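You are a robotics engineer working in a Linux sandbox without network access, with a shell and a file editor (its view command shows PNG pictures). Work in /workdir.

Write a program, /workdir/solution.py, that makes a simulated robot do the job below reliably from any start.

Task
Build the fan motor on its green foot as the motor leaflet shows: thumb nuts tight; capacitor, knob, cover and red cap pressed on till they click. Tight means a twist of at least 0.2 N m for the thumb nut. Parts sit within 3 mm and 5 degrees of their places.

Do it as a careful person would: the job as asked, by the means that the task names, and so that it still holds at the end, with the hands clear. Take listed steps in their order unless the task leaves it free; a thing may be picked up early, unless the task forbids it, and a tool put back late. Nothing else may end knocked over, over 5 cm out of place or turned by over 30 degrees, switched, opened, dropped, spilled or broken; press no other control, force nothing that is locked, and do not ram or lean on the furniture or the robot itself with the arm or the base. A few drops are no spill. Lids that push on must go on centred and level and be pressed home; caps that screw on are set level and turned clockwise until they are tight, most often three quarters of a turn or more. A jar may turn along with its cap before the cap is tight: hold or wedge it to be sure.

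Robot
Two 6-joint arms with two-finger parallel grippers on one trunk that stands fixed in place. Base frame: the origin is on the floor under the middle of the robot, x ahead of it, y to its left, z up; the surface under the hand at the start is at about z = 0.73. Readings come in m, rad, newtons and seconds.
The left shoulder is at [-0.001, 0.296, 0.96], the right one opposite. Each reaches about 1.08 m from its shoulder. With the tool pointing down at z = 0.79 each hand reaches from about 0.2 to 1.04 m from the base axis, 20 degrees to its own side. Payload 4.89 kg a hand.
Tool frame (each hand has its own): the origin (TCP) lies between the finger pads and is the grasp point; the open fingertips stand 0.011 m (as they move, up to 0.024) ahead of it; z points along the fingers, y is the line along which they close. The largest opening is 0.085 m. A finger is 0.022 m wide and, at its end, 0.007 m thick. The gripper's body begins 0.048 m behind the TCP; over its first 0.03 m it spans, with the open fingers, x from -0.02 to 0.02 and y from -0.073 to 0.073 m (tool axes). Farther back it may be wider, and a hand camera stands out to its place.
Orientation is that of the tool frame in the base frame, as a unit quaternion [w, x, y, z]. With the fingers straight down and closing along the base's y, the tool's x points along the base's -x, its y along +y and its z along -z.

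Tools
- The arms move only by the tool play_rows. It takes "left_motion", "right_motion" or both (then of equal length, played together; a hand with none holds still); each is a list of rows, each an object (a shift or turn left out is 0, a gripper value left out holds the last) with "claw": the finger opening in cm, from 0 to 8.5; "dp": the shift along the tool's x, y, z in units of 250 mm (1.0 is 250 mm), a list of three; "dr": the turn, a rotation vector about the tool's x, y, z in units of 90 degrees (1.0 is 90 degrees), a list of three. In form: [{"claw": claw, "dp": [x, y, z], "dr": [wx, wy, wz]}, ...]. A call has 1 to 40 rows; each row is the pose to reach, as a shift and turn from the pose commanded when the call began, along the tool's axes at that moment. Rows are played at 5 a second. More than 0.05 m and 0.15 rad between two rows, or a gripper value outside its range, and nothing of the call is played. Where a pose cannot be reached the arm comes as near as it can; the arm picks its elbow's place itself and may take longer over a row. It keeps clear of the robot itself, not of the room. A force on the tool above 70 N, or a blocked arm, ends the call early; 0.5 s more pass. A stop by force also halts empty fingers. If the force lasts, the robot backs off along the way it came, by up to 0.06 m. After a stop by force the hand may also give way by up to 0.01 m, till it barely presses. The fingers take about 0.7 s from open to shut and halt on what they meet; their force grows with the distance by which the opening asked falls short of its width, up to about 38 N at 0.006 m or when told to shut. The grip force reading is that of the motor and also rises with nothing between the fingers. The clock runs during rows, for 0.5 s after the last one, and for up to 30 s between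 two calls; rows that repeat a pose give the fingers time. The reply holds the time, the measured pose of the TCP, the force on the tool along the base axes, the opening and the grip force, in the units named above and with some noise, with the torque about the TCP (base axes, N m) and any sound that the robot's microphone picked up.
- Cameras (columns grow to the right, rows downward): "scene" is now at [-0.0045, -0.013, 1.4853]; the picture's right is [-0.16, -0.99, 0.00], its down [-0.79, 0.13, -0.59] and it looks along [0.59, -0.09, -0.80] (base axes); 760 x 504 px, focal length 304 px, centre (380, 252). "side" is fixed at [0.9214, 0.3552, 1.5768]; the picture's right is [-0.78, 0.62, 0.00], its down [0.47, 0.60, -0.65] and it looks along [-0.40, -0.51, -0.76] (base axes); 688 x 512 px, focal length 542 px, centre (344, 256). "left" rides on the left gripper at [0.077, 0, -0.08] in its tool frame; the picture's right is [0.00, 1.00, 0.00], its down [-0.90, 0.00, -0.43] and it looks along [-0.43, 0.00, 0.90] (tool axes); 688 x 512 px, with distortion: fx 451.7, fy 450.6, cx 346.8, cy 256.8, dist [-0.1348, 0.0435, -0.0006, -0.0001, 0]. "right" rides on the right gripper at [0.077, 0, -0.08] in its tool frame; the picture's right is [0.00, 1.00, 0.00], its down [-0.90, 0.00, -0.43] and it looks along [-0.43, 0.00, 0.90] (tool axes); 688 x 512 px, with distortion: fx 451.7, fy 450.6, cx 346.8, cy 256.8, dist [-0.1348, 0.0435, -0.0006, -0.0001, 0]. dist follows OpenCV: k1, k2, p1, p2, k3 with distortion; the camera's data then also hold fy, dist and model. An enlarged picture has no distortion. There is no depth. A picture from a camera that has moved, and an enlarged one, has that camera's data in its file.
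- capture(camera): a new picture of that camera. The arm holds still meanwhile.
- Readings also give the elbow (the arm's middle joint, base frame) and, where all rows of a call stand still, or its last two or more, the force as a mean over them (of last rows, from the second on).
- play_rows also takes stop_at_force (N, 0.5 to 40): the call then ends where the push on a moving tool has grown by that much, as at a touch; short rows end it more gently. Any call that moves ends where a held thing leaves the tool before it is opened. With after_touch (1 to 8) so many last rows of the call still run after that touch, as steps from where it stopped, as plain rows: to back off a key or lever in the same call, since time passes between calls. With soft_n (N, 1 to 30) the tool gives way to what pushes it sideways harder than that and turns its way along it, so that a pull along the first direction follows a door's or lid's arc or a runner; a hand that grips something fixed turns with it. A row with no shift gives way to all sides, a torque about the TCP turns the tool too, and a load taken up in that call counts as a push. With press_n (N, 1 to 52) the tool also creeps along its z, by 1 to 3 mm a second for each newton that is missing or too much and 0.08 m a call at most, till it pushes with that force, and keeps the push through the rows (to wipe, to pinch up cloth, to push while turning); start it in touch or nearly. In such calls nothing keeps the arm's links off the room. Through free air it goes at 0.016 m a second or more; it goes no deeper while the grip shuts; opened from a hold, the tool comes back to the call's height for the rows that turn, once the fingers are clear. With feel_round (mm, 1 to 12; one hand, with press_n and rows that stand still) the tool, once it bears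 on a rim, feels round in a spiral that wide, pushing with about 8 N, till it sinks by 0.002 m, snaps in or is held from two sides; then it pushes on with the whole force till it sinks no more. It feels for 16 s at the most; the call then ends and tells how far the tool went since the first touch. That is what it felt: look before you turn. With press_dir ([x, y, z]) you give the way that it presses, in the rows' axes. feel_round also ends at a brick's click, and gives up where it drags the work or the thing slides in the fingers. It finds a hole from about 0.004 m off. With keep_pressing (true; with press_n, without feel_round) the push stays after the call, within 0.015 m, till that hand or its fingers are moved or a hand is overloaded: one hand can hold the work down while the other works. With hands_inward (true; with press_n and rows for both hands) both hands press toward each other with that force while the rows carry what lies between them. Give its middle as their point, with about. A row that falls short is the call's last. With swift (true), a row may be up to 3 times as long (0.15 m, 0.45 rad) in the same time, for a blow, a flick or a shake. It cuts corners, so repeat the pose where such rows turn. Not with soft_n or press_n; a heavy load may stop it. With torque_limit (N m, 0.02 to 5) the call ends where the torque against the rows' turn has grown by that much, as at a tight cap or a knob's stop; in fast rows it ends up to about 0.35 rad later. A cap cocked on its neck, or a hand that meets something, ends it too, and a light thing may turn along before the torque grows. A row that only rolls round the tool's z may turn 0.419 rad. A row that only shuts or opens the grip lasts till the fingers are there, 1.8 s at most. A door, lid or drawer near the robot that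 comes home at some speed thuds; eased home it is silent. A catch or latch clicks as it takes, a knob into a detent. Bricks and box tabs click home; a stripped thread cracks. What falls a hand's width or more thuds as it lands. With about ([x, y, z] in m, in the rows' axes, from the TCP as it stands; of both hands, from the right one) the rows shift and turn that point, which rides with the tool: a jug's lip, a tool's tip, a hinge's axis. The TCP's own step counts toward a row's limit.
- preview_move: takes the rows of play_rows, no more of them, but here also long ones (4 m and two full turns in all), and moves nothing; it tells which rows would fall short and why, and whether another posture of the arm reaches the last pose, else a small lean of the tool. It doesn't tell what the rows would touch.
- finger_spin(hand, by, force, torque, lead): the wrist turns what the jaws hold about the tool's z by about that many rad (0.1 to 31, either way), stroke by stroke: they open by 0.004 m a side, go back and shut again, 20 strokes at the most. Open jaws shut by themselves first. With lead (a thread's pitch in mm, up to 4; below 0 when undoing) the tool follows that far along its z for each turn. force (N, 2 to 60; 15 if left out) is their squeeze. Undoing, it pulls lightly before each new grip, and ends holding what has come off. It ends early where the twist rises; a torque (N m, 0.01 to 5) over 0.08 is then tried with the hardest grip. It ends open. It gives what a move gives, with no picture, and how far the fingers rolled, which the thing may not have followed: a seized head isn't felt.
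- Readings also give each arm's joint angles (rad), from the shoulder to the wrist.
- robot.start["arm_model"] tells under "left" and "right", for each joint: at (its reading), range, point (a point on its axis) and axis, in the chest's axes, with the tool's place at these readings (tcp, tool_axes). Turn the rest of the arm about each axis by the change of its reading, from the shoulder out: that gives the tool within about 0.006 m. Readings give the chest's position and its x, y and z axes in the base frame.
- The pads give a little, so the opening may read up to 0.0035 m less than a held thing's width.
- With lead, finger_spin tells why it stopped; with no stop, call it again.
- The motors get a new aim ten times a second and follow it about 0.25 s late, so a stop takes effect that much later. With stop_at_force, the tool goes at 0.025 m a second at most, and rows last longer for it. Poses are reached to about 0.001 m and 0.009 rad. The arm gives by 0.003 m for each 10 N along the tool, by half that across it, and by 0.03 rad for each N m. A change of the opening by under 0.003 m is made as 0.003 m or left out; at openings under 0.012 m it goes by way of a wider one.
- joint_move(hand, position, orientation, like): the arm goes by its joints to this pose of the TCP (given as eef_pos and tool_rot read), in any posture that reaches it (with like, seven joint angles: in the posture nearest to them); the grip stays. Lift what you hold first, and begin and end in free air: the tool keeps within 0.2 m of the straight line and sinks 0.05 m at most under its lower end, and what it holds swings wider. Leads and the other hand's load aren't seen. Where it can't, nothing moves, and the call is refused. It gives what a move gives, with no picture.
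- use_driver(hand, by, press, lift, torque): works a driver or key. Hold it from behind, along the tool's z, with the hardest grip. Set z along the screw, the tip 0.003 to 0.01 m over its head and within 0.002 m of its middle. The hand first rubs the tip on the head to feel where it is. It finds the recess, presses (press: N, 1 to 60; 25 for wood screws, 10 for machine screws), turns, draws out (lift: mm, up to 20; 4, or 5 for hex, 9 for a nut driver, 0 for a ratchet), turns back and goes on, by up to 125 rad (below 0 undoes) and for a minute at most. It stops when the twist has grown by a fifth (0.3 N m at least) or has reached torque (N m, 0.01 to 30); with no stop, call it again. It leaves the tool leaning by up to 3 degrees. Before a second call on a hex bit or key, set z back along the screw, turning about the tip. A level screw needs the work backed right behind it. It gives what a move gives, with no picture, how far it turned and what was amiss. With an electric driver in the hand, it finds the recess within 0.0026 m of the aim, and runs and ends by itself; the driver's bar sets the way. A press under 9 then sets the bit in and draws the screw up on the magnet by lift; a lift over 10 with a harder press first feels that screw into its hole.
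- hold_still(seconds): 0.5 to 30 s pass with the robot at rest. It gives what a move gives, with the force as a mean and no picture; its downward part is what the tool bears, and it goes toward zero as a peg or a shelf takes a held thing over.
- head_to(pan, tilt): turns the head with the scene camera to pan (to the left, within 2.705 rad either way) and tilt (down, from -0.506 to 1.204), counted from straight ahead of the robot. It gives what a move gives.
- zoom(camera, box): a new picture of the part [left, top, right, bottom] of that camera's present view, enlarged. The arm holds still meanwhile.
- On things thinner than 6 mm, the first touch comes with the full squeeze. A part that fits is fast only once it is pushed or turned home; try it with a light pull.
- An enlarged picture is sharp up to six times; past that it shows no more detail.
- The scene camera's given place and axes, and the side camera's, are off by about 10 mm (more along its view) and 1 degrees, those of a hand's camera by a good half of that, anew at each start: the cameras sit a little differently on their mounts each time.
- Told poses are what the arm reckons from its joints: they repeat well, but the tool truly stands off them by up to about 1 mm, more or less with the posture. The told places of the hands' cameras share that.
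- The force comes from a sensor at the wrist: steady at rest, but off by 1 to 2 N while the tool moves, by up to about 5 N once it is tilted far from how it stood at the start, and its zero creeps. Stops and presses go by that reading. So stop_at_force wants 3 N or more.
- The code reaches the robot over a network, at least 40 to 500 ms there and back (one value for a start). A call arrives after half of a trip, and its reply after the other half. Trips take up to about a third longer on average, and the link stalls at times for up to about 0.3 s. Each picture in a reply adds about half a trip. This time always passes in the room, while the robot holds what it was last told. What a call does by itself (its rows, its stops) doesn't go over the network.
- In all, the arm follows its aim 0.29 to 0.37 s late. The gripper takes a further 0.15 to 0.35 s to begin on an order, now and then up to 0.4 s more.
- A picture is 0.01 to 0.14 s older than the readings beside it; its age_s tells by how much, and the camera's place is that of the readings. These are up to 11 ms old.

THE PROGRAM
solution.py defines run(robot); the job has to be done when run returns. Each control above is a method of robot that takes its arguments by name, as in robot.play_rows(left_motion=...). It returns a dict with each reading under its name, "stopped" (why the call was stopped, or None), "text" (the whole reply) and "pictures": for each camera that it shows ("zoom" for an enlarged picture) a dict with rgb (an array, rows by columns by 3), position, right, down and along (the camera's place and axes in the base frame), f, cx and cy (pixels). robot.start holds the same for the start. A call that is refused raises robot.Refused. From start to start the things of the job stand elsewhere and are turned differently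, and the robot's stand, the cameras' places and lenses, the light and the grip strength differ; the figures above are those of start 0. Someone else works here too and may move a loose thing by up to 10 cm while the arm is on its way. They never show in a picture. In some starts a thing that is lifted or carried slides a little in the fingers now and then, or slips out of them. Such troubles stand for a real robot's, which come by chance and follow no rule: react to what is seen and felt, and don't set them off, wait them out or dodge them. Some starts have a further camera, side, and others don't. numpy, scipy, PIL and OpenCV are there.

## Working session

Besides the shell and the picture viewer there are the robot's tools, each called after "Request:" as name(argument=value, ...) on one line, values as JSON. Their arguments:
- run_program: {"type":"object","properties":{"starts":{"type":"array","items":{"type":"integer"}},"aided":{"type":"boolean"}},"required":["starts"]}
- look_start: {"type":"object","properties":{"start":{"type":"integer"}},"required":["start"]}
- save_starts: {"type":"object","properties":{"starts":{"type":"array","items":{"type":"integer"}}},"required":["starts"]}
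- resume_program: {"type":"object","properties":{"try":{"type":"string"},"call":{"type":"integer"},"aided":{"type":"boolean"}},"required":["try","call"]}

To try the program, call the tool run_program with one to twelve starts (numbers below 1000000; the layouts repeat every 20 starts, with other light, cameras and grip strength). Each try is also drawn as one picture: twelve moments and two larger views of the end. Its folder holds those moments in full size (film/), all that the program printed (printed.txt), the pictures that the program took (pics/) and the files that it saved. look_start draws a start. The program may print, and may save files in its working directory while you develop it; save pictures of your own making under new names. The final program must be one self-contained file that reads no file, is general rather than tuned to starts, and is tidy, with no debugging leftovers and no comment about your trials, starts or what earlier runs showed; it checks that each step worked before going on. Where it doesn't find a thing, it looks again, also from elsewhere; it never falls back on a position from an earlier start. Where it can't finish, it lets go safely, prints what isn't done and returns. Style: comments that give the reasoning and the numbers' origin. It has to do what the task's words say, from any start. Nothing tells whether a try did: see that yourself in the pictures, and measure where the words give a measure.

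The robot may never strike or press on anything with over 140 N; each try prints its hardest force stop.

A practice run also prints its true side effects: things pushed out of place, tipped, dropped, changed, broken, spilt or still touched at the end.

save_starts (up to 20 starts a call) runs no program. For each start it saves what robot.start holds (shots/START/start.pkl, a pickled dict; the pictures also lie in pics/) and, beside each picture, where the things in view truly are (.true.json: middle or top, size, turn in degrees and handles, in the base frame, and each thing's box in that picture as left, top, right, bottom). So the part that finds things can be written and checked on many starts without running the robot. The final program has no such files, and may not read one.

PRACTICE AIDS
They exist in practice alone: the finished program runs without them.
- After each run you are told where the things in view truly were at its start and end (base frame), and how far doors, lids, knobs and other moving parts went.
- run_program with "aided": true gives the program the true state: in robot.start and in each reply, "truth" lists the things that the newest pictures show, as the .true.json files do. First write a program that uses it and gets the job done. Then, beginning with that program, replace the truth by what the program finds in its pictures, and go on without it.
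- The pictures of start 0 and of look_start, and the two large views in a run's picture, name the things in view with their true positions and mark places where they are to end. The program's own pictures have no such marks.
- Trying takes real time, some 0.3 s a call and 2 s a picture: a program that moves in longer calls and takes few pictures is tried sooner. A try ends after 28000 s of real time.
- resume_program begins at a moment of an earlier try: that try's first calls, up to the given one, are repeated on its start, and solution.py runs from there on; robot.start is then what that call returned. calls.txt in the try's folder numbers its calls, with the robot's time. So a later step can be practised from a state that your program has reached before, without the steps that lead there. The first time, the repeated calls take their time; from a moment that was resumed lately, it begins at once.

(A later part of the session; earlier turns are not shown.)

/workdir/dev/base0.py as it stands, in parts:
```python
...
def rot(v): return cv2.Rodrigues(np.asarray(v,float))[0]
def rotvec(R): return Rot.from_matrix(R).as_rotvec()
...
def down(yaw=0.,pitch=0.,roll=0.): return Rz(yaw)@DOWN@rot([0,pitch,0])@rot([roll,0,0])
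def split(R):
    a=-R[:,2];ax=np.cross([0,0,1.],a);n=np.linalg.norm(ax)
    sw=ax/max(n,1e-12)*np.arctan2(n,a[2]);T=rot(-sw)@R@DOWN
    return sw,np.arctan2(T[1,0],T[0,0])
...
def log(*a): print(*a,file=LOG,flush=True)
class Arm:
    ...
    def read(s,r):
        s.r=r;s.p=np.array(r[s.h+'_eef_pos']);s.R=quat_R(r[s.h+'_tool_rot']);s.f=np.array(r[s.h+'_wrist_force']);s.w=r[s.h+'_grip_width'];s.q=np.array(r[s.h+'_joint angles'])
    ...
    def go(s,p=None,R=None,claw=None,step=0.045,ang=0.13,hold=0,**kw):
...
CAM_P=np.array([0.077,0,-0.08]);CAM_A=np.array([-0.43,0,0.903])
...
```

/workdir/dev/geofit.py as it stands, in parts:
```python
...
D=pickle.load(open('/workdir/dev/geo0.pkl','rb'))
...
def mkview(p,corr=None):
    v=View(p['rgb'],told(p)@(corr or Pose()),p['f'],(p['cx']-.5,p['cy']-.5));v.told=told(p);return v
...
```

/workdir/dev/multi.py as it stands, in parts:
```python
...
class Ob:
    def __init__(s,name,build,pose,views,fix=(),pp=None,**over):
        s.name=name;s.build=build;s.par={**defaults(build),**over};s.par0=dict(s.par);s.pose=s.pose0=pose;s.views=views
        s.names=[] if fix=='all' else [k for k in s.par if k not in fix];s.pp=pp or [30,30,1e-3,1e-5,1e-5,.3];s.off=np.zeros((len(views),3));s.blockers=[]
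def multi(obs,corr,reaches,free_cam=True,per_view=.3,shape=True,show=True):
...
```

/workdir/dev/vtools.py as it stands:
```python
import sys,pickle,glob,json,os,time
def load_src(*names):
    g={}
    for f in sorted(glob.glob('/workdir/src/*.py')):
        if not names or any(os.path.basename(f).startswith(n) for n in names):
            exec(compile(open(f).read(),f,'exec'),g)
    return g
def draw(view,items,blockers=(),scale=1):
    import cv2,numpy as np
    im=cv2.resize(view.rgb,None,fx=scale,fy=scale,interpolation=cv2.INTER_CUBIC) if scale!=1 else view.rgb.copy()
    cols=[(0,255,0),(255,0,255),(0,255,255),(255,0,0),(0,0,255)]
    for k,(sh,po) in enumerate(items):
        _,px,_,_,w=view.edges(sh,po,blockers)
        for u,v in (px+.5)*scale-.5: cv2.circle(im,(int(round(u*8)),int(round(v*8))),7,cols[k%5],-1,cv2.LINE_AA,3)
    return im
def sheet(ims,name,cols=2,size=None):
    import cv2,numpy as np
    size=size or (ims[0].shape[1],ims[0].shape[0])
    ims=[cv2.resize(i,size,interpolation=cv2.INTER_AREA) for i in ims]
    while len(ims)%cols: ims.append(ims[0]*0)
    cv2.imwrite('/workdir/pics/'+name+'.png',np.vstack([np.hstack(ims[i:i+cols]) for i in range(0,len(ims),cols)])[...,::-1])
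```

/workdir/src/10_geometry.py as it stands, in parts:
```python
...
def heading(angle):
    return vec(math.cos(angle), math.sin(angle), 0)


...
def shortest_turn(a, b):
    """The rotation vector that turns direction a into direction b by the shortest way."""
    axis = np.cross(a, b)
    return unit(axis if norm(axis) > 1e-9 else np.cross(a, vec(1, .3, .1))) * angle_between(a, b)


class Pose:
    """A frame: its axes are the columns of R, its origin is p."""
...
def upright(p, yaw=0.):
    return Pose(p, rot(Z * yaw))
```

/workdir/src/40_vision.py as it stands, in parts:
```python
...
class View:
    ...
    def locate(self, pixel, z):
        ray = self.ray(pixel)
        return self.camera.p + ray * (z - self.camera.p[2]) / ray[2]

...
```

View /workdir/pics/t.png

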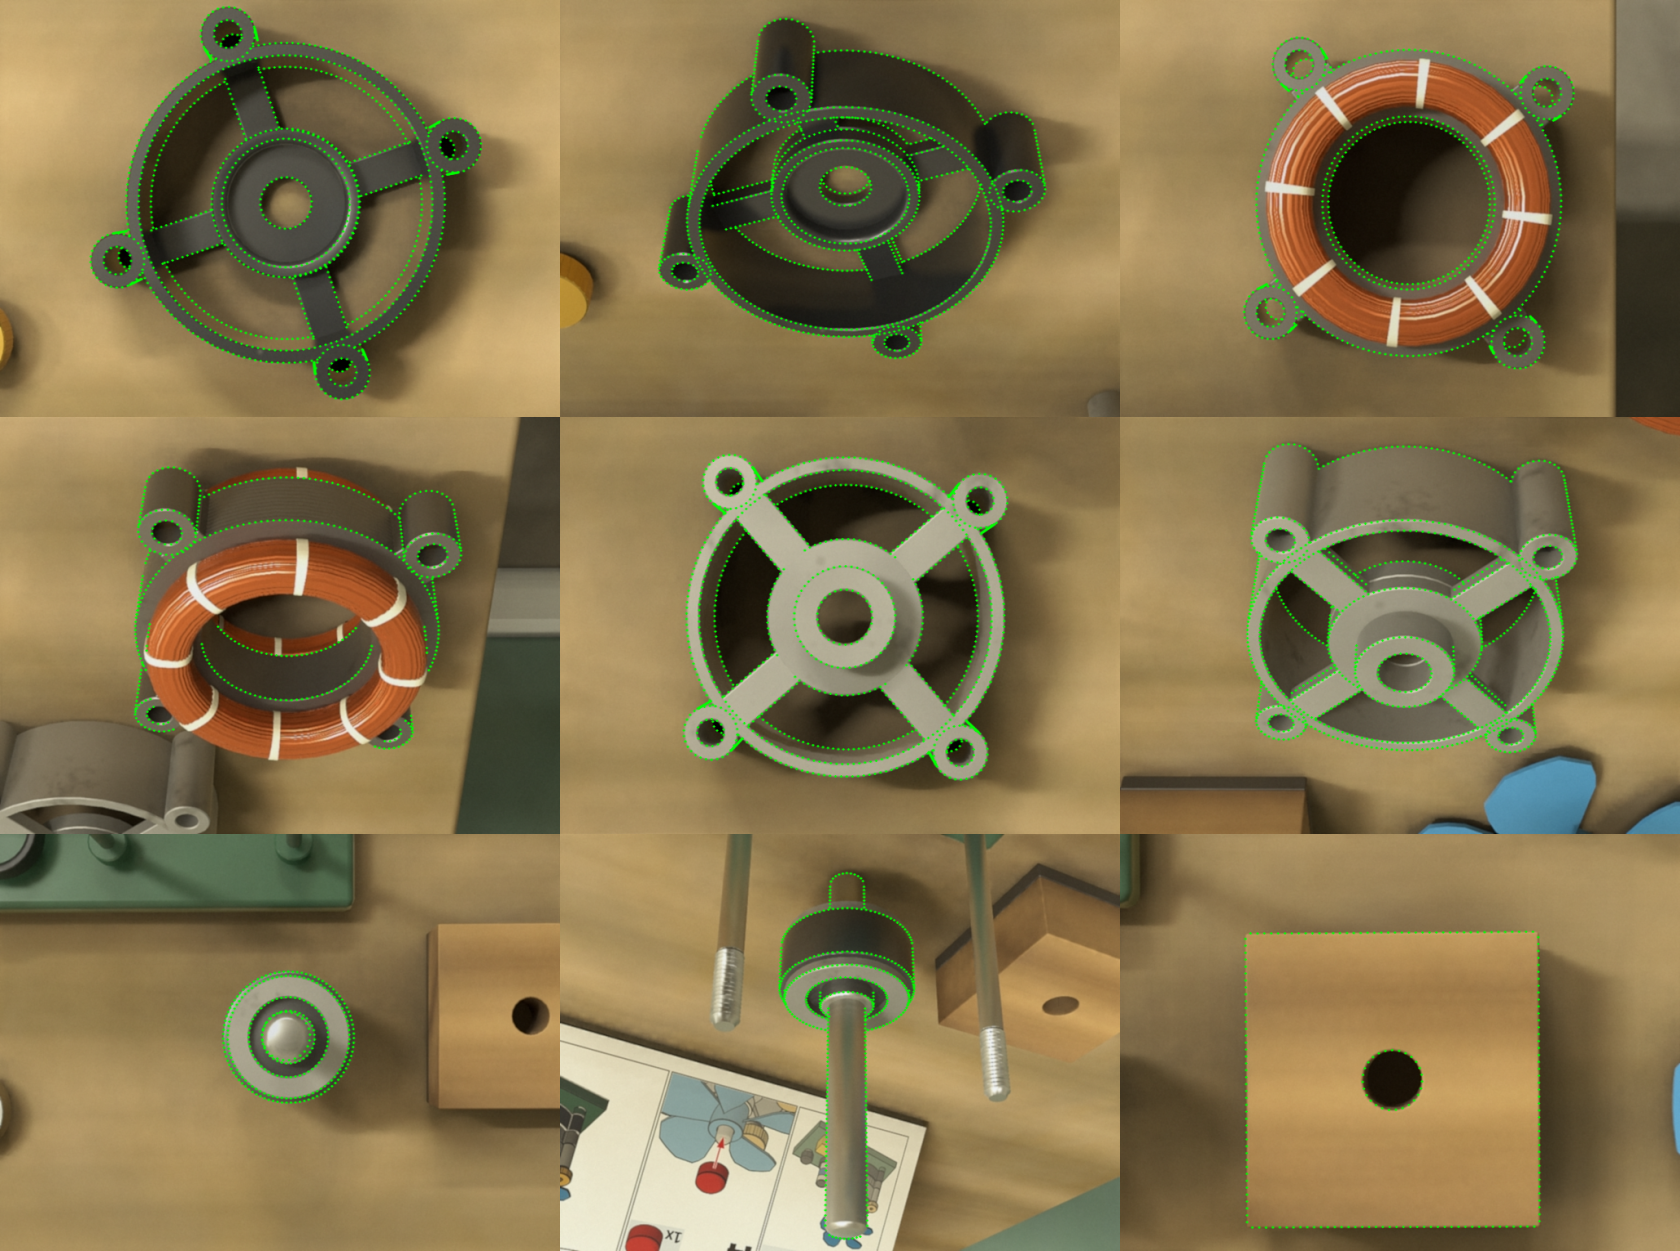

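```bash
cd /workdir/dev; cat > t3.py <<'E'
from multi import *
vs=lambda *ks:[mkview(p) for k in ks for p in D[k]]
rad=np.radians
cL,cR=[Pose(*c) for c in pickle.load(open('corr0.pkl','rb'))]
fp=pickle.load(open('parL.pkl','rb'))['foot'][0]
F=Ob('foot',foot,upright((561,-59.5,730)),vs('footR'),fix='all',**fp)
c=multi([F],cR,[5,4,3,2,1,1,.5])
def loc(k,u,v,z):
    V=mkview(D[k][0],c);p=V.locate((u,v),z);p[2]=730;return p
a=heading(rad(67));cp=Pose(vec(357,-246,742)-26*a,rot(shortest_turn(Z,a)))
obs=[Ob('bearing',bearing,upright((646,-306,740)),vs('bearing'),fix=('H',),pp=[30,30,.5,1e-5,1e-5,.01]),
Ob('nut',nut,upright((511,-289,740)),vs('nut'),fix=('H',),pp=[30,30,.5,1e-5,1e-5,.01]),
Ob('sleeve',ring,upright((454,-495,730)),vs('shaft sleeve')),
Ob('collar',ring,upright((420,-166,730)),vs('dust collar'),r=15,H=8),
Ob('terminal',terminal,upright((740,-474,730),rad(2)),vs('terminal block')),
Ob('cap',cap,upright((724,-425,730)),vs('shaft cap')),
Ob('capac',capac,cp,vs('capacitor'),pp=[30,30,.3,1e-3,1e-3,.3]),
Ob('knob',knob,upright(loc('knob',362,262,748)),vs('knob')),
Ob('cover',cover,upright(loc('cover',337,188,752),rad(102)),vs('cover')),F]
c=multi(obs,c,[4,3,2],shape=False,free_cam=False,show=False,per_view=.1)
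c=multi(obs,c,[2,2,1.5,1.5,1,1,.7,.7,.5,.5,.5])
sheet([draw(o.views[1],[(o.build(**o.par),o.pose)]) for o in obs[:9]],'t',3,(560,417))
E
python3 t3.py
```

```text
Traceback (most recent call last):
  File "/workdir/dev/t3.py", line 6, in <module>
    F=Ob('foot',foot,upright((561,-59.5,730)),vs('footR'),fix='all',**fp)
TypeError: Ob.__init__() got multiple values for argument 's'
```

View /workdir/pics/t.png

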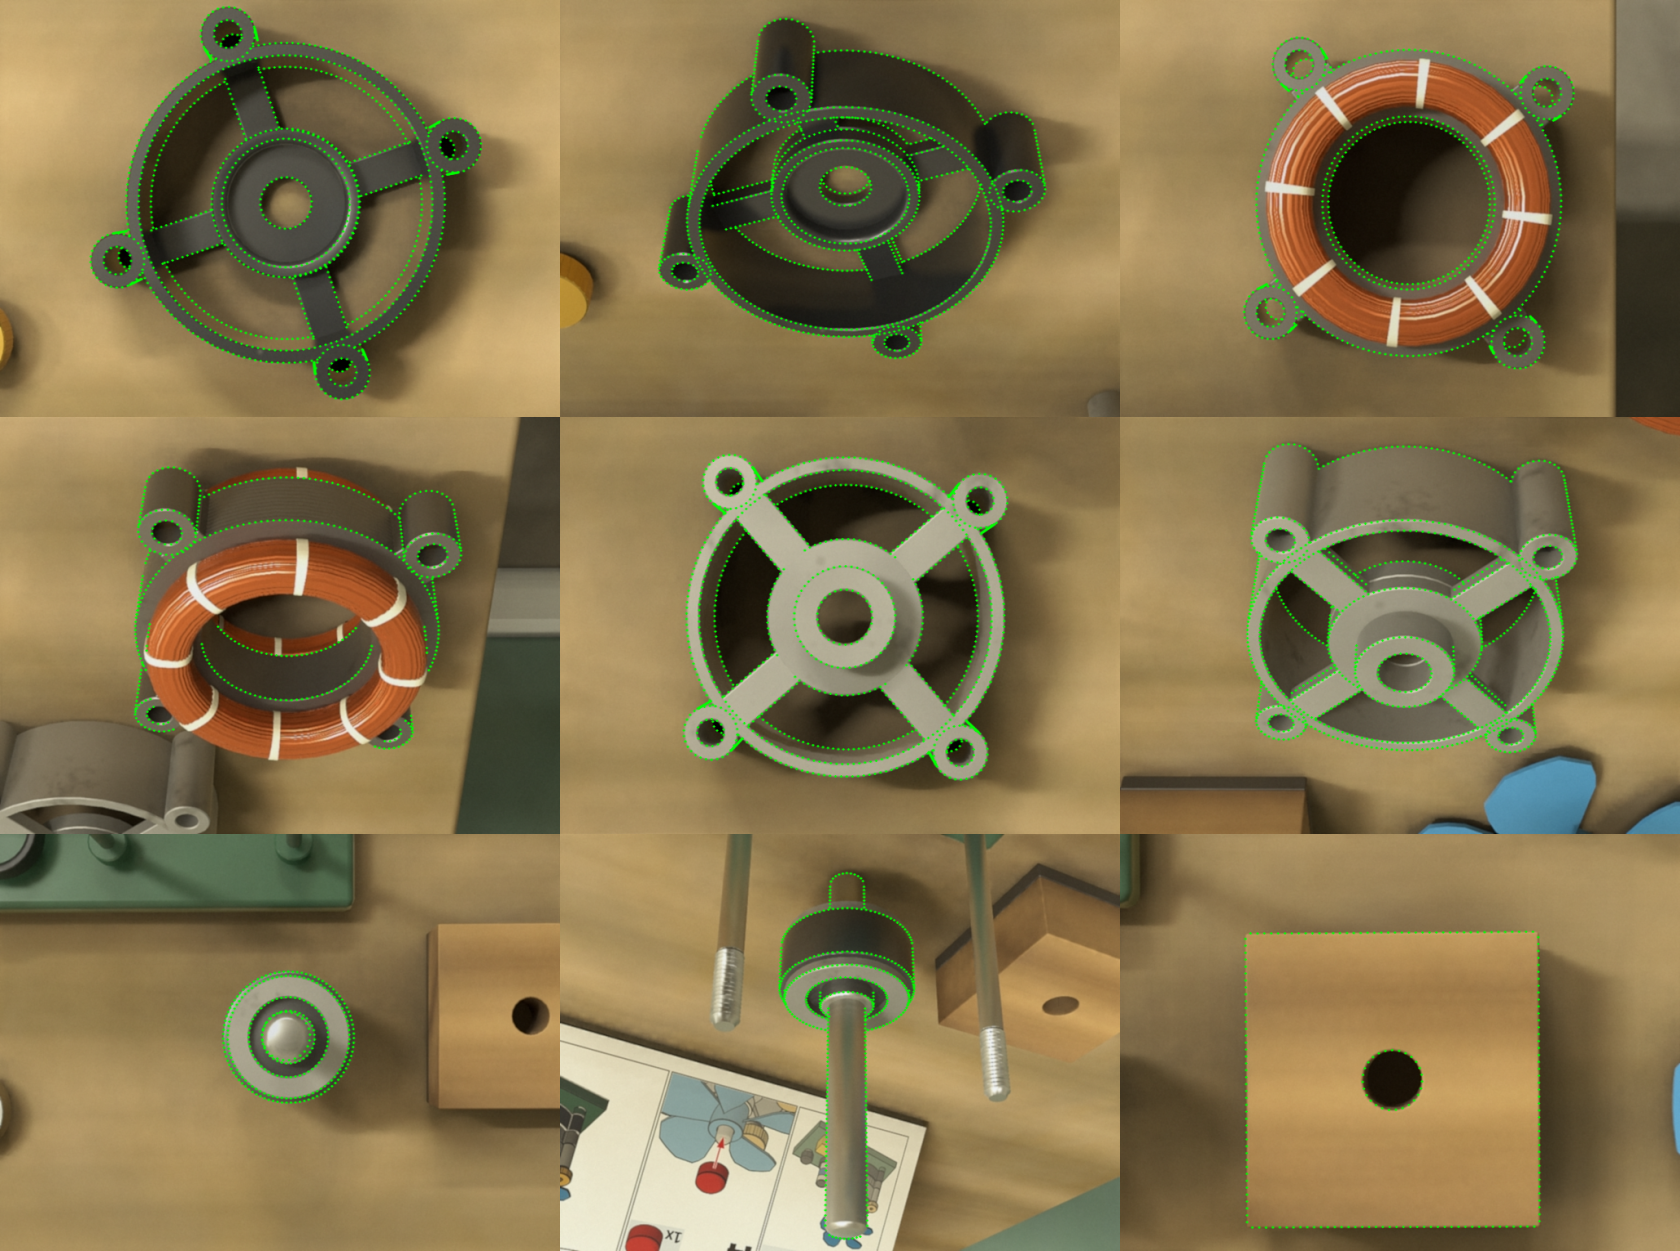

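```bash
cd /workdir/dev; sed -i 's/def __init__(s,name,build,pose,views,fix=()/def __init__(s,\/,name,build,pose,views,fix=()/' multi.py; sed -i "s/'t',3,(560,417)/'t',3,(400,298)/" t3.py; python3 t3.py
```

```text
foot sup 0.68 [560.43 -59.74 730.  ] yaw 0.3 off 0.54 L=197.99, W=108.04, cy=-44.58, H=15.42, s=33.16, sr=2.79, sh=113.13, br=6.83, bh=24.45, rx=27.89, ry=-74.32, rr=16.46, ri=12.91, rh=27.59, px=27.95, py=-122.55, pr=8.83, ph=20.89, kr=2.89, kh=33.42, fx=-26.59, fy=-98.40, fl=42.90, fw=24.94, ft=2.67, fh=21.80
corr [ 3.28  4.39 -2.13] [-0.11  0.36  0.52]
bearing sup 0.90 [ 646.33 -305.88  740.15] yaw -0.0 off 0.09 r=15.94, b=6.47, H=10.00, a=13.06, c=9.34
nut sup 0.83 [ 511.28 -288.88  740.21] yaw 0.0 off 0.19 r=12.26, b=3.52, H=14.00, z=4.24
sleeve sup 0.84 [ 454.22 -495.29  730.  ] yaw -0.0 off 0.20 r=9.79, b=6.55, H=10.51
collar sup 0.93 [ 420.47 -165.99  730.  ] yaw -0.0 off 0.15 r=15.12, b=6.37, H=7.59
terminal sup 0.92 [ 740.29 -473.69  730.  ] yaw 1.9 off 0.19 L=36.19, W=18.08, H=15.51, sx=12.06, sy=4.52, sr=2.67
cap sup 0.91 [ 724.59 -425.4   730.  ] yaw 0.0 off 0.27 r=11.04, H=12.50, ro=2.97
capac sup 0.16 [ 348.57 -272.8   742.01] yaw -0.0 off 0.09 r=12.00, H=51.12, a=24.72, b=40.37, ro=1.83
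knob sup 0.77 [ 591.6  -500.36  730.  ] yaw 0.0 off 0.19 r=12.03, H=16.07, ro=4.40
cover sup 0.89 [ 384.87 -382.18  730.  ] yaw 102.0 off 0.17 L=50.62, W=32.56, H=21.92, ro=1.30
foot sup 0.68 [560.46 -59.71 730.  ] yaw 0.3 off 0.55 L=197.99, W=108.04, cy=-44.58, H=15.42, s=33.16, sr=2.79, sh=113.13, br=6.83, bh=24.45, rx=27.89, ry=-74.32, rr=16.46, ri=12.91, rh=27.59, px=27.95, py=-122.55, pr=8.83, ph=20.89, kr=2.89, kh=33.42, fx=-26.59, fy=-98.40, fl=42.90, fw=24.94, ft=2.67, fh=21.80
corr [ 3.45  4.45 -2.14] [-0.1   0.35  0.54]
```

```bash
cd /workdir/dev; python3 - <<'E'
import re
s=open('t3.py').read()
s=s.replace("a=heading(rad(67))","a=heading(rad(67-90))").replace("[4,3,2],shape=False","[5,4,3,2],shape=False")
open('t3.py','w').write(s)
E
python3 t3.py | grep -E "capac|knob"
```

```text
capac sup 0.91 [ 333.11 -235.55  742.07] yaw 0.1 off 0.24 r=12.58, H=52.33, a=24.23, b=40.06, ro=1.99
knob sup 0.77 [ 591.6  -500.35  730.  ] yaw -0.0 off 0.19 r=12.03, H=16.06, ro=4.40
```

View /workdir/pics/t.png

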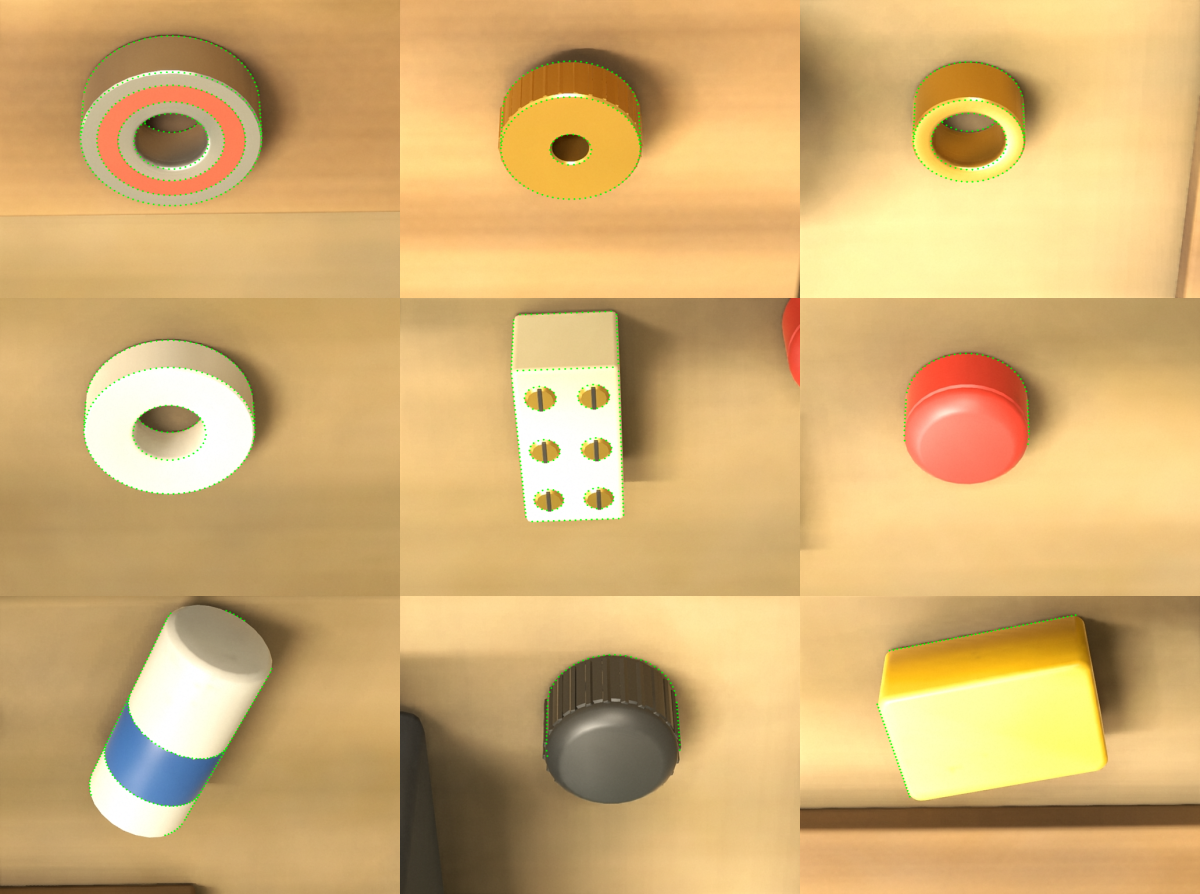

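```bash
cd /workdir
cat dev/base0.py > solution.py; cat >> solution.py <<'E'
def run(robot):
    L=Arm(robot,'left');Rr=Arm(robot,'right')
    data={}
    def shot(arm,name,box=None):
        r=robot.zoom(camera=arm.h,box=box or [0,0,688,512])
        data.setdefault(name,[]).append(dict(r['pictures']['zoom'],hand=arm.h,p=arm.p,R=arm.R,w=arm.w,op=(L if arm is Rr else Rr).p,oR=(L if arm is Rr else Rr).R,ow=(L if arm is Rr else Rr).w))
    # left looks at the right hand from the side
    Rr.go([0.55,-0.15,1.05],down(np.pi/2),hold=1)
    R=down(-np.pi/2,-1.12)
    L.go(np.array([0.55,0.22,1.11])-R@CAM_P,R,hold=1)
    for w in (0.085,0.045,0.025,0.0):
        Rr.go(claw=w,hold=5);shot(L,'hand',[144,106,544,406]);shot(Rr,'self')
    Rr.go(R=down(0),claw=0.03,hold=3);shot(L,'hand',[94,6,594,378])
    Rr.go(R=down(-np.pi/2),hold=3);shot(L,'hand',[94,6,594,378])
    L.go([0.45,0.45,1.12],down())
    Rr.go([0.5,-0.45,1.12],down())
    # reach maps
    for arm,sg in((Rr,1),(L,-1)):
        out=[]
        for x in (0.16,0.2,0.24,0.28,0.32,0.36,0.7,0.8,0.9):
            line=''
            for y in (-0.55,-0.45,-0.35,-0.25,-0.15,0.0,0.15,0.3):
                p=np.array([x,y*sg,0.757]);R=down()
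                rows=[{'dp':(arm.cR.T@(q-arm.cp)/0.25).tolist(),'dr':(rotvec(arm.cR.T@R)/(np.pi/2)).tolist()} for q in (p+[0,0,0.15],p)]
                t=time.time()
                r=robot.preview_move(**{arm.h+'_motion':rows})
                log(arm.h,p,'%.2f'%(time.time()-t),r['text'],[k for k in r if k not in('text','stopped','pictures')] if x==0.16 and y in(-0.55,0.3) else '')
    log('servo')
    rng=np.random.default_rng(0)
    S=[]
    for arm,y in((Rr,-0.06),):
        arm.go([0.56,y,0.95],down(0.5),hold=1)
        for i in range(40):
            d=rng.normal(size=3)*(0.0004 if i<15 else 0.004)
            arm.go(arm.cp+d,hold=1);S.append((arm.cp,arm.cR,arm.p,arm.R,arm.q))
        arm.go(hold=5);S.append((arm.cp,arm.cR,arm.p,arm.R,arm.q))
        for i in range(10):
            arm.go(arm.cp+[0,0,-0.005],hold=1,step=0.002);S.append((arm.cp,arm.cR,arm.p,arm.R,arm.q))
    data['servo']=S
    pickle.dump(data,open('data.pkl','wb'))
E
```

```text
(no output)
```

Request:
run_program(starts=[3])

```text
start 3: the program ran to its end; ended at 133 s after 216 calls; force stops 0; side effects: none; picture: runs/007_start3/film.png
truly, at the start (base frame, m): black end shield middle [0.452, 0.114, 0.742], turned -105.0 degrees; ball bearing middle [0.453, 0.013, 0.735], turned 1.0 degrees; wound stator middle [0.402, 0.243, 0.751], turned 61.0 degrees; rotor middle [0.552, 0.128, 0.792], turned -96.0 degrees; shaft sleeve middle [0.377, -0.199, 0.735], turned -130.0 degrees; ball bearing middle [0.425, -0.052, 0.735], turned 92.0 degrees; silver end shield middle [0.522, 0.231, 0.751], turned -101.0 degrees; dust collar middle [0.7, 0.033, 0.734], turned 110.0 degrees; fan wheel middle [0.814, 0.191, 0.74], turned 82.0 degrees; terminal block middle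 [0.357, -0.272, 0.738], turned 9.0 degrees; thumb nut middle [0.665, -0.048, 0.737], turned 159.0 degrees; thumb nut middle [0.599, -0.215, 0.747], turned 16.0 degrees; thumb nut middle [0.418, -0.113, 0.737], turned 7.0 degrees; thumb nut middle [0.739, -0.386, 0.737], turned -18.0 degrees; shaft cap middle [0.363, -0.071, 0.736], turned -121.0 degrees; capacitor middle [0.661, -0.448, 0.742], turned 0.0 degrees
truly, at the end (base frame, m): black end shield middle [0.452, 0.114, 0.742], turned -105.0 degrees; ball bearing middle [0.453, 0.013, 0.735], turned 1.0 degrees; wound stator middle [0.402, 0.243, 0.751], turned 61.0 degrees; rotor middle [0.552, 0.128, 0.792], turned -96.0 degrees; shaft sleeve middle [0.377, -0.199, 0.735], turned -130.0 degrees; ball bearing middle [0.425, -0.052, 0.735], turned 92.0 degrees; silver end shield middle [0.522, 0.231, 0.751], turned -101.0 degrees; dust collar middle [0.7, 0.033, 0.734], turned 110.0 degrees; fan wheel middle [0.814, 0.191, 0.74], turned 82.0 degrees; terminal block middle [0.357, -0.272, 0.738], turned 9.0 degrees; thumb nut middle [0.665, -0.048, 0.737], turned 159.0 degrees; thumb nut middle [0.599, -0.215, 0.747], turned 16.0 degrees; thumb nut middle [0.418, -0.113, 0.737], turned 7.0 degrees; thumb nut middle [0.739, -0.386, 0.737], turned -18.0 degrees; shaft cap middle [0.363, -0.071, 0.736], turned -121.0 degrees; capacitor middle [0.661, -0.448, 0.742], turned 0.0 degrees
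```

```bash
cd /workdir; d=$(ls -d runs/* | tail -1); cp $d/data.pkl dev/geo1.pkl; grep -E "^right \[" $d/log.txt | sed -n '1,3p;8p' | cut -c1-700; python3 - $d <<'E'
import sys,re,pickle,numpy as np,cv2
txt=open(sys.argv[1]+'/log.txt').read().split('servo')[0]
for h in('right','left'):
    rows={}
    for m in re.finditer(r'^%s \[\s*(\S+)\s+(\S+)\s+\S+\s*\] (\S+) (.*)$'%h,txt,re.M):
        t=m.group(4);rows.setdefault(m.group(1),[]).append('ok ' if 'short' not in t else ('B  ' if 'body' in t else 'X  '))
    print(h);[print(' ',k.ljust(5),''.join(v)) for k,v in rows.items()]
D=pickle.load(open('dev/geo1.pkl','rb'))
from scipy.spatial.transform import Rotation as Rot
np.set_printoptions(precision=1,suppress=True,linewidth=150)
last=None
for i,(cp,cR,p,R,q) in enumerate(D['servo']):
    if i<27 or i>38: print((cp-last)*1000 if last is not None else '',(p-cp)*1000,Rot.from_matrix(R@cR.T).as_rotvec()*1000,np.round(q*1000).astype(int)[[0,1,3,4,5,6]])
    last=cp
ims=[cv2.resize(p['rgb'],(560,417)) for p in [D['hand'][i] for i in(0,1,2,4,5)]+[D['self'][2]]]
cv2.imwrite('pics/t.png',np.vstack([np.hstack(ims[:3]),np.hstack(ims[3:])])[...,::-1])
E
```

```text
right [ 0.16  -0.55   0.757] 0.48 right hand would fall short: row 1, 2 (row 1: the arm would meet the robot's body; short by 0.07 m and 0.0 rad; no clear posture reaches the last pose from here) ['right hand would fall short']
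right [ 0.16  -0.45   0.757] 0.34 right hand would fall short: row 1, 2 (row 1: the arm would meet the robot's body; short by 0.1 m and 0.0 rad; no clear posture reaches the last pose from here) 
right [ 0.16  -0.35   0.757] 0.26 right hand would fall short: row 1, 2 (row 1: the arm would meet the robot's body; short by 0.089 m and 0.0 rad; no clear posture reaches the last pose from here) 
right [0.16  0.3   0.757] 0.34 right hand would fall short: row 1, 2 (row 1: the arm would meet the other arm; short by 0.124 m and 0.0 rad; no clear posture reaches the last pose from here) ['right hand would fall short']
right
  0.16  B  B  B  B  B  B  B  X  
  0.2   B  B  B  B  ok ok ok X  
  0.24  B  B  B  B  ok ok ok X  
  0.28  B  B  B  ok ok ok ok X  
  0.32  ok B  B  ok ok ok ok ok 
  0.36  ok ok ok ok ok ok ok ok 
  0.7   ok ok ok ok ok ok ok X  
  0.8   ok ok ok ok ok ok X  X  
  0.9   ok ok ok ok ok X  X  X  
left
  0.16  B  B  B  B  B  B  X  X  
  0.2   B  B  B  B  ok ok ok X  
  0.24  B  B  B  B  ok ok ok X  
  0.28  B  B  B  ok ok ok ok X  
  0.32  ok B  B  ok ok ok ok ok 
  0.36  ok ok ok ok ok ok ok ok 
  0.7   ok ok ok ok ok ok ok X  
  0.8   ok ok ok ok ok ok X  X  
  0.9   ok ok ok ok ok X  X  X  
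 [-0.5 -0.  -0.7] [-1.4 -2.4 -4.7] [ 405  351 1662 2014 1573  -91]
[ 0.  -0.2  0.1] [-0.7  0.2  0.3] [-1.4 -2.4 -4.7] [ 405  351 1660 2012 1573  -91]
[ 0.5  0.4 -0.3] [-0.1 -0.4 -0.3] [-1.4 -2.4 -4.7] [ 405  353 1658 2014 1573  -91]
[-0.5 -0.2  0. ] [-0.9  0.  -0.6] [-1.4 -2.4 -4.7] [ 407  351 1662 2014 1573  -91]
[-0.9 -0.1 -0.5] [-0.6  0.1 -0. ] [-1.4 -2.4 -4.7] [ 407  349 1663 2016 1573  -89]
[-0.3 -0.2 -0.1] [-0.3  0.3  0.1] [-1.4 -2.4 -4.7] [ 407  349 1663 2016 1573  -89]
[ 0.2  0.4 -0.1] [-0.4 -0.1  0.1] [-1.4 -2.4 -4.7] [ 407  349 1663 2016 1573  -89]
[ 0.5 -0.3  0.1] [-0.1  0.1 -0.1] [-1.4 -2.4 -4.7] [ 405  351 1662 2014 1573  -91]
[ 0.4  0.  -0.3] [-0.5  0.1  0.2] [-1.4 -2.4 -4.7] [ 405  351 1662 2014 1573  -91]
[-0.4 -0.2  0.1] [-0.1  0.2  0.1] [-1.4 -2.4 -4.7] [ 405  351 1662 2014 1573  -91]
[-0.4 -0.1 -0.1] [-0.6 -0.5 -0.8] [-1.4 -2.4 -4.7] [ 405  349 1667 2018 1573  -91]
[0.2 0.1 0.1] [-0.9 -0.6 -1. ] [-1.4 -2.4 -4.7] [ 405  349 1667 2018 1573  -91]
[-0.3 -0.1  0.3] [-0.7 -0.7  0.1] [-1.4 -2.4 -4.7] [ 405  347 1665 2016 1573  -91]
[ 0.6 -0.5  0.6] [-0.2 -0.1 -0.8] [-1.4 -2.4 -4.7] [ 405  349 1663 2014 1573  -93]
[0.5 0.3 0.1] [-0.8 -0.4 -0.9] [-1.4 -2.4 -4.7] [ 405  349 1663 2014 1573  -93]
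[-1.3  5.8  7.8] [-0.6 -0.5 -0.3] [-1.4 -2.4 -4.7] [ 414  347 1644 1993 1573  -82]
[7.2 5.3 1.4] [-0.9 -0.4 -0.5] [-1.4 -2.4 -4.7] [ 417  365 1614 1981 1573  -79]
[-4.8 -0.   2.6] [ 0.1 -0.3 -0.8] [-1.4 -2.4 -4.7] [ 421  356 1621 1979 1573  -77]
[-5.2  1.6  1.7] [-0.7 -0.7 -0.6] [-1.4 -2.4 -4.7] [ 426  346 1630 1977 1573  -70]
[ 2.8 -4.7 -2.6] [-0.7  0.1  0.3] [-1.4 -2.4 -4.7] [ 417  347 1634 1983 1573  -79]
[-1.7 -4.7  7. ] [-0.6 -0.9 -0. ] [-1.4 -2.4 -4.7] [ 410  330 1637 1970 1573  -86]
[-2.   1.3 -1. ] [-0.8 -0.8 -0.2] [-1.4 -2.4 -4.7] [ 414  330 1642 1974 1573  -82]
[6.3 5.3 2.5] [-1.1  0.3 -0.5] [-1.4 -2.4 -4.7] [ 419  347 1611 1960 1573  -77]
[-8.8  0.2  2.7] [-0.4  0.  -0.5] [-1.4 -2.4 -4.7] [ 426  330 1630 1962 1573  -72]
[ 4.  -2.5  7.3] [-0.6  0.  -0.3] [-1.4 -2.4 -4.7] [ 419  326 1613 1941 1573  -77]
[-5.3 -2.6  3.7] [-0.1 -0.1 -0.1] [-1.4 -2.4 -4.7] [ 417  311 1623 1936 1573  -79]
[0.2 8.  0.8] [-0.6 -0.4 -0.4] [-1.4 -2.4 -4.7] [ 429  321 1607 1930 1573  -66]
[2.9 3.4 4.7] [-0.8 -0.7 -0.4] [-1.4 -2.4 -4.7] [ 443  267 1625 1894 1573  -54]
[0. 0. 0.] [-0.7 -0.7 -0.4] [-1.4 -2.4 -4.7] [ 443  267 1625 1894 1573  -54]
[ 0.  0. -5.] [-0.8 -0.8 -0.4] [-1.4 -2.4 -4.7] [ 443  271 1634 1906 1573  -54]
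[ 0.  0. -5.] [-0.8 -1.  -0.6] [-1.4 -2.4 -4.7] [ 443  274 1642 1918 1573  -54]
[ 0.  0. -5.] [-0.7 -0.9 -0.1] [-1.4 -2.4 -4.7] [ 443  278 1649 1929 1573  -52]
[ 0.  0. -5.] [-0.8 -0.8 -0.1] [-1.4 -2.4 -4.7] [ 443  283 1658 1943 1573  -52]
[ 0.  0. -5.] [-0.9 -0.7 -0.1] [-1.4 -2.4 -4.7] [ 443  286 1665 1955 1573  -52]
[ 0.  0. -5.] [-0.6 -0.4 -0. ] [-1.4 -2.4 -4.7] [ 443  291 1674 1967 1573  -52]
[ 0.  0. -5.] [-0.8 -0.7 -0.5] [-1.4 -2.4 -4.7] [ 443  297 1682 1979 1573  -52]
[ 0.  0. -5.] [-0.6 -0.6 -0.5] [-1.4 -2.4 -4.7] [ 443  300 1689 1991 1573  -52]
[ 0.  0. -5.] [-0.5 -0.4  0.4] [-1.4 -2.4 -4.7] [ 443  305 1695 2002 1573  -52]
[ 0.  0. -5.] [-0.7 -0.6  0.2] [-1.4 -2.4 -4.7] [ 443  311 1702 2014 1573  -52]
```

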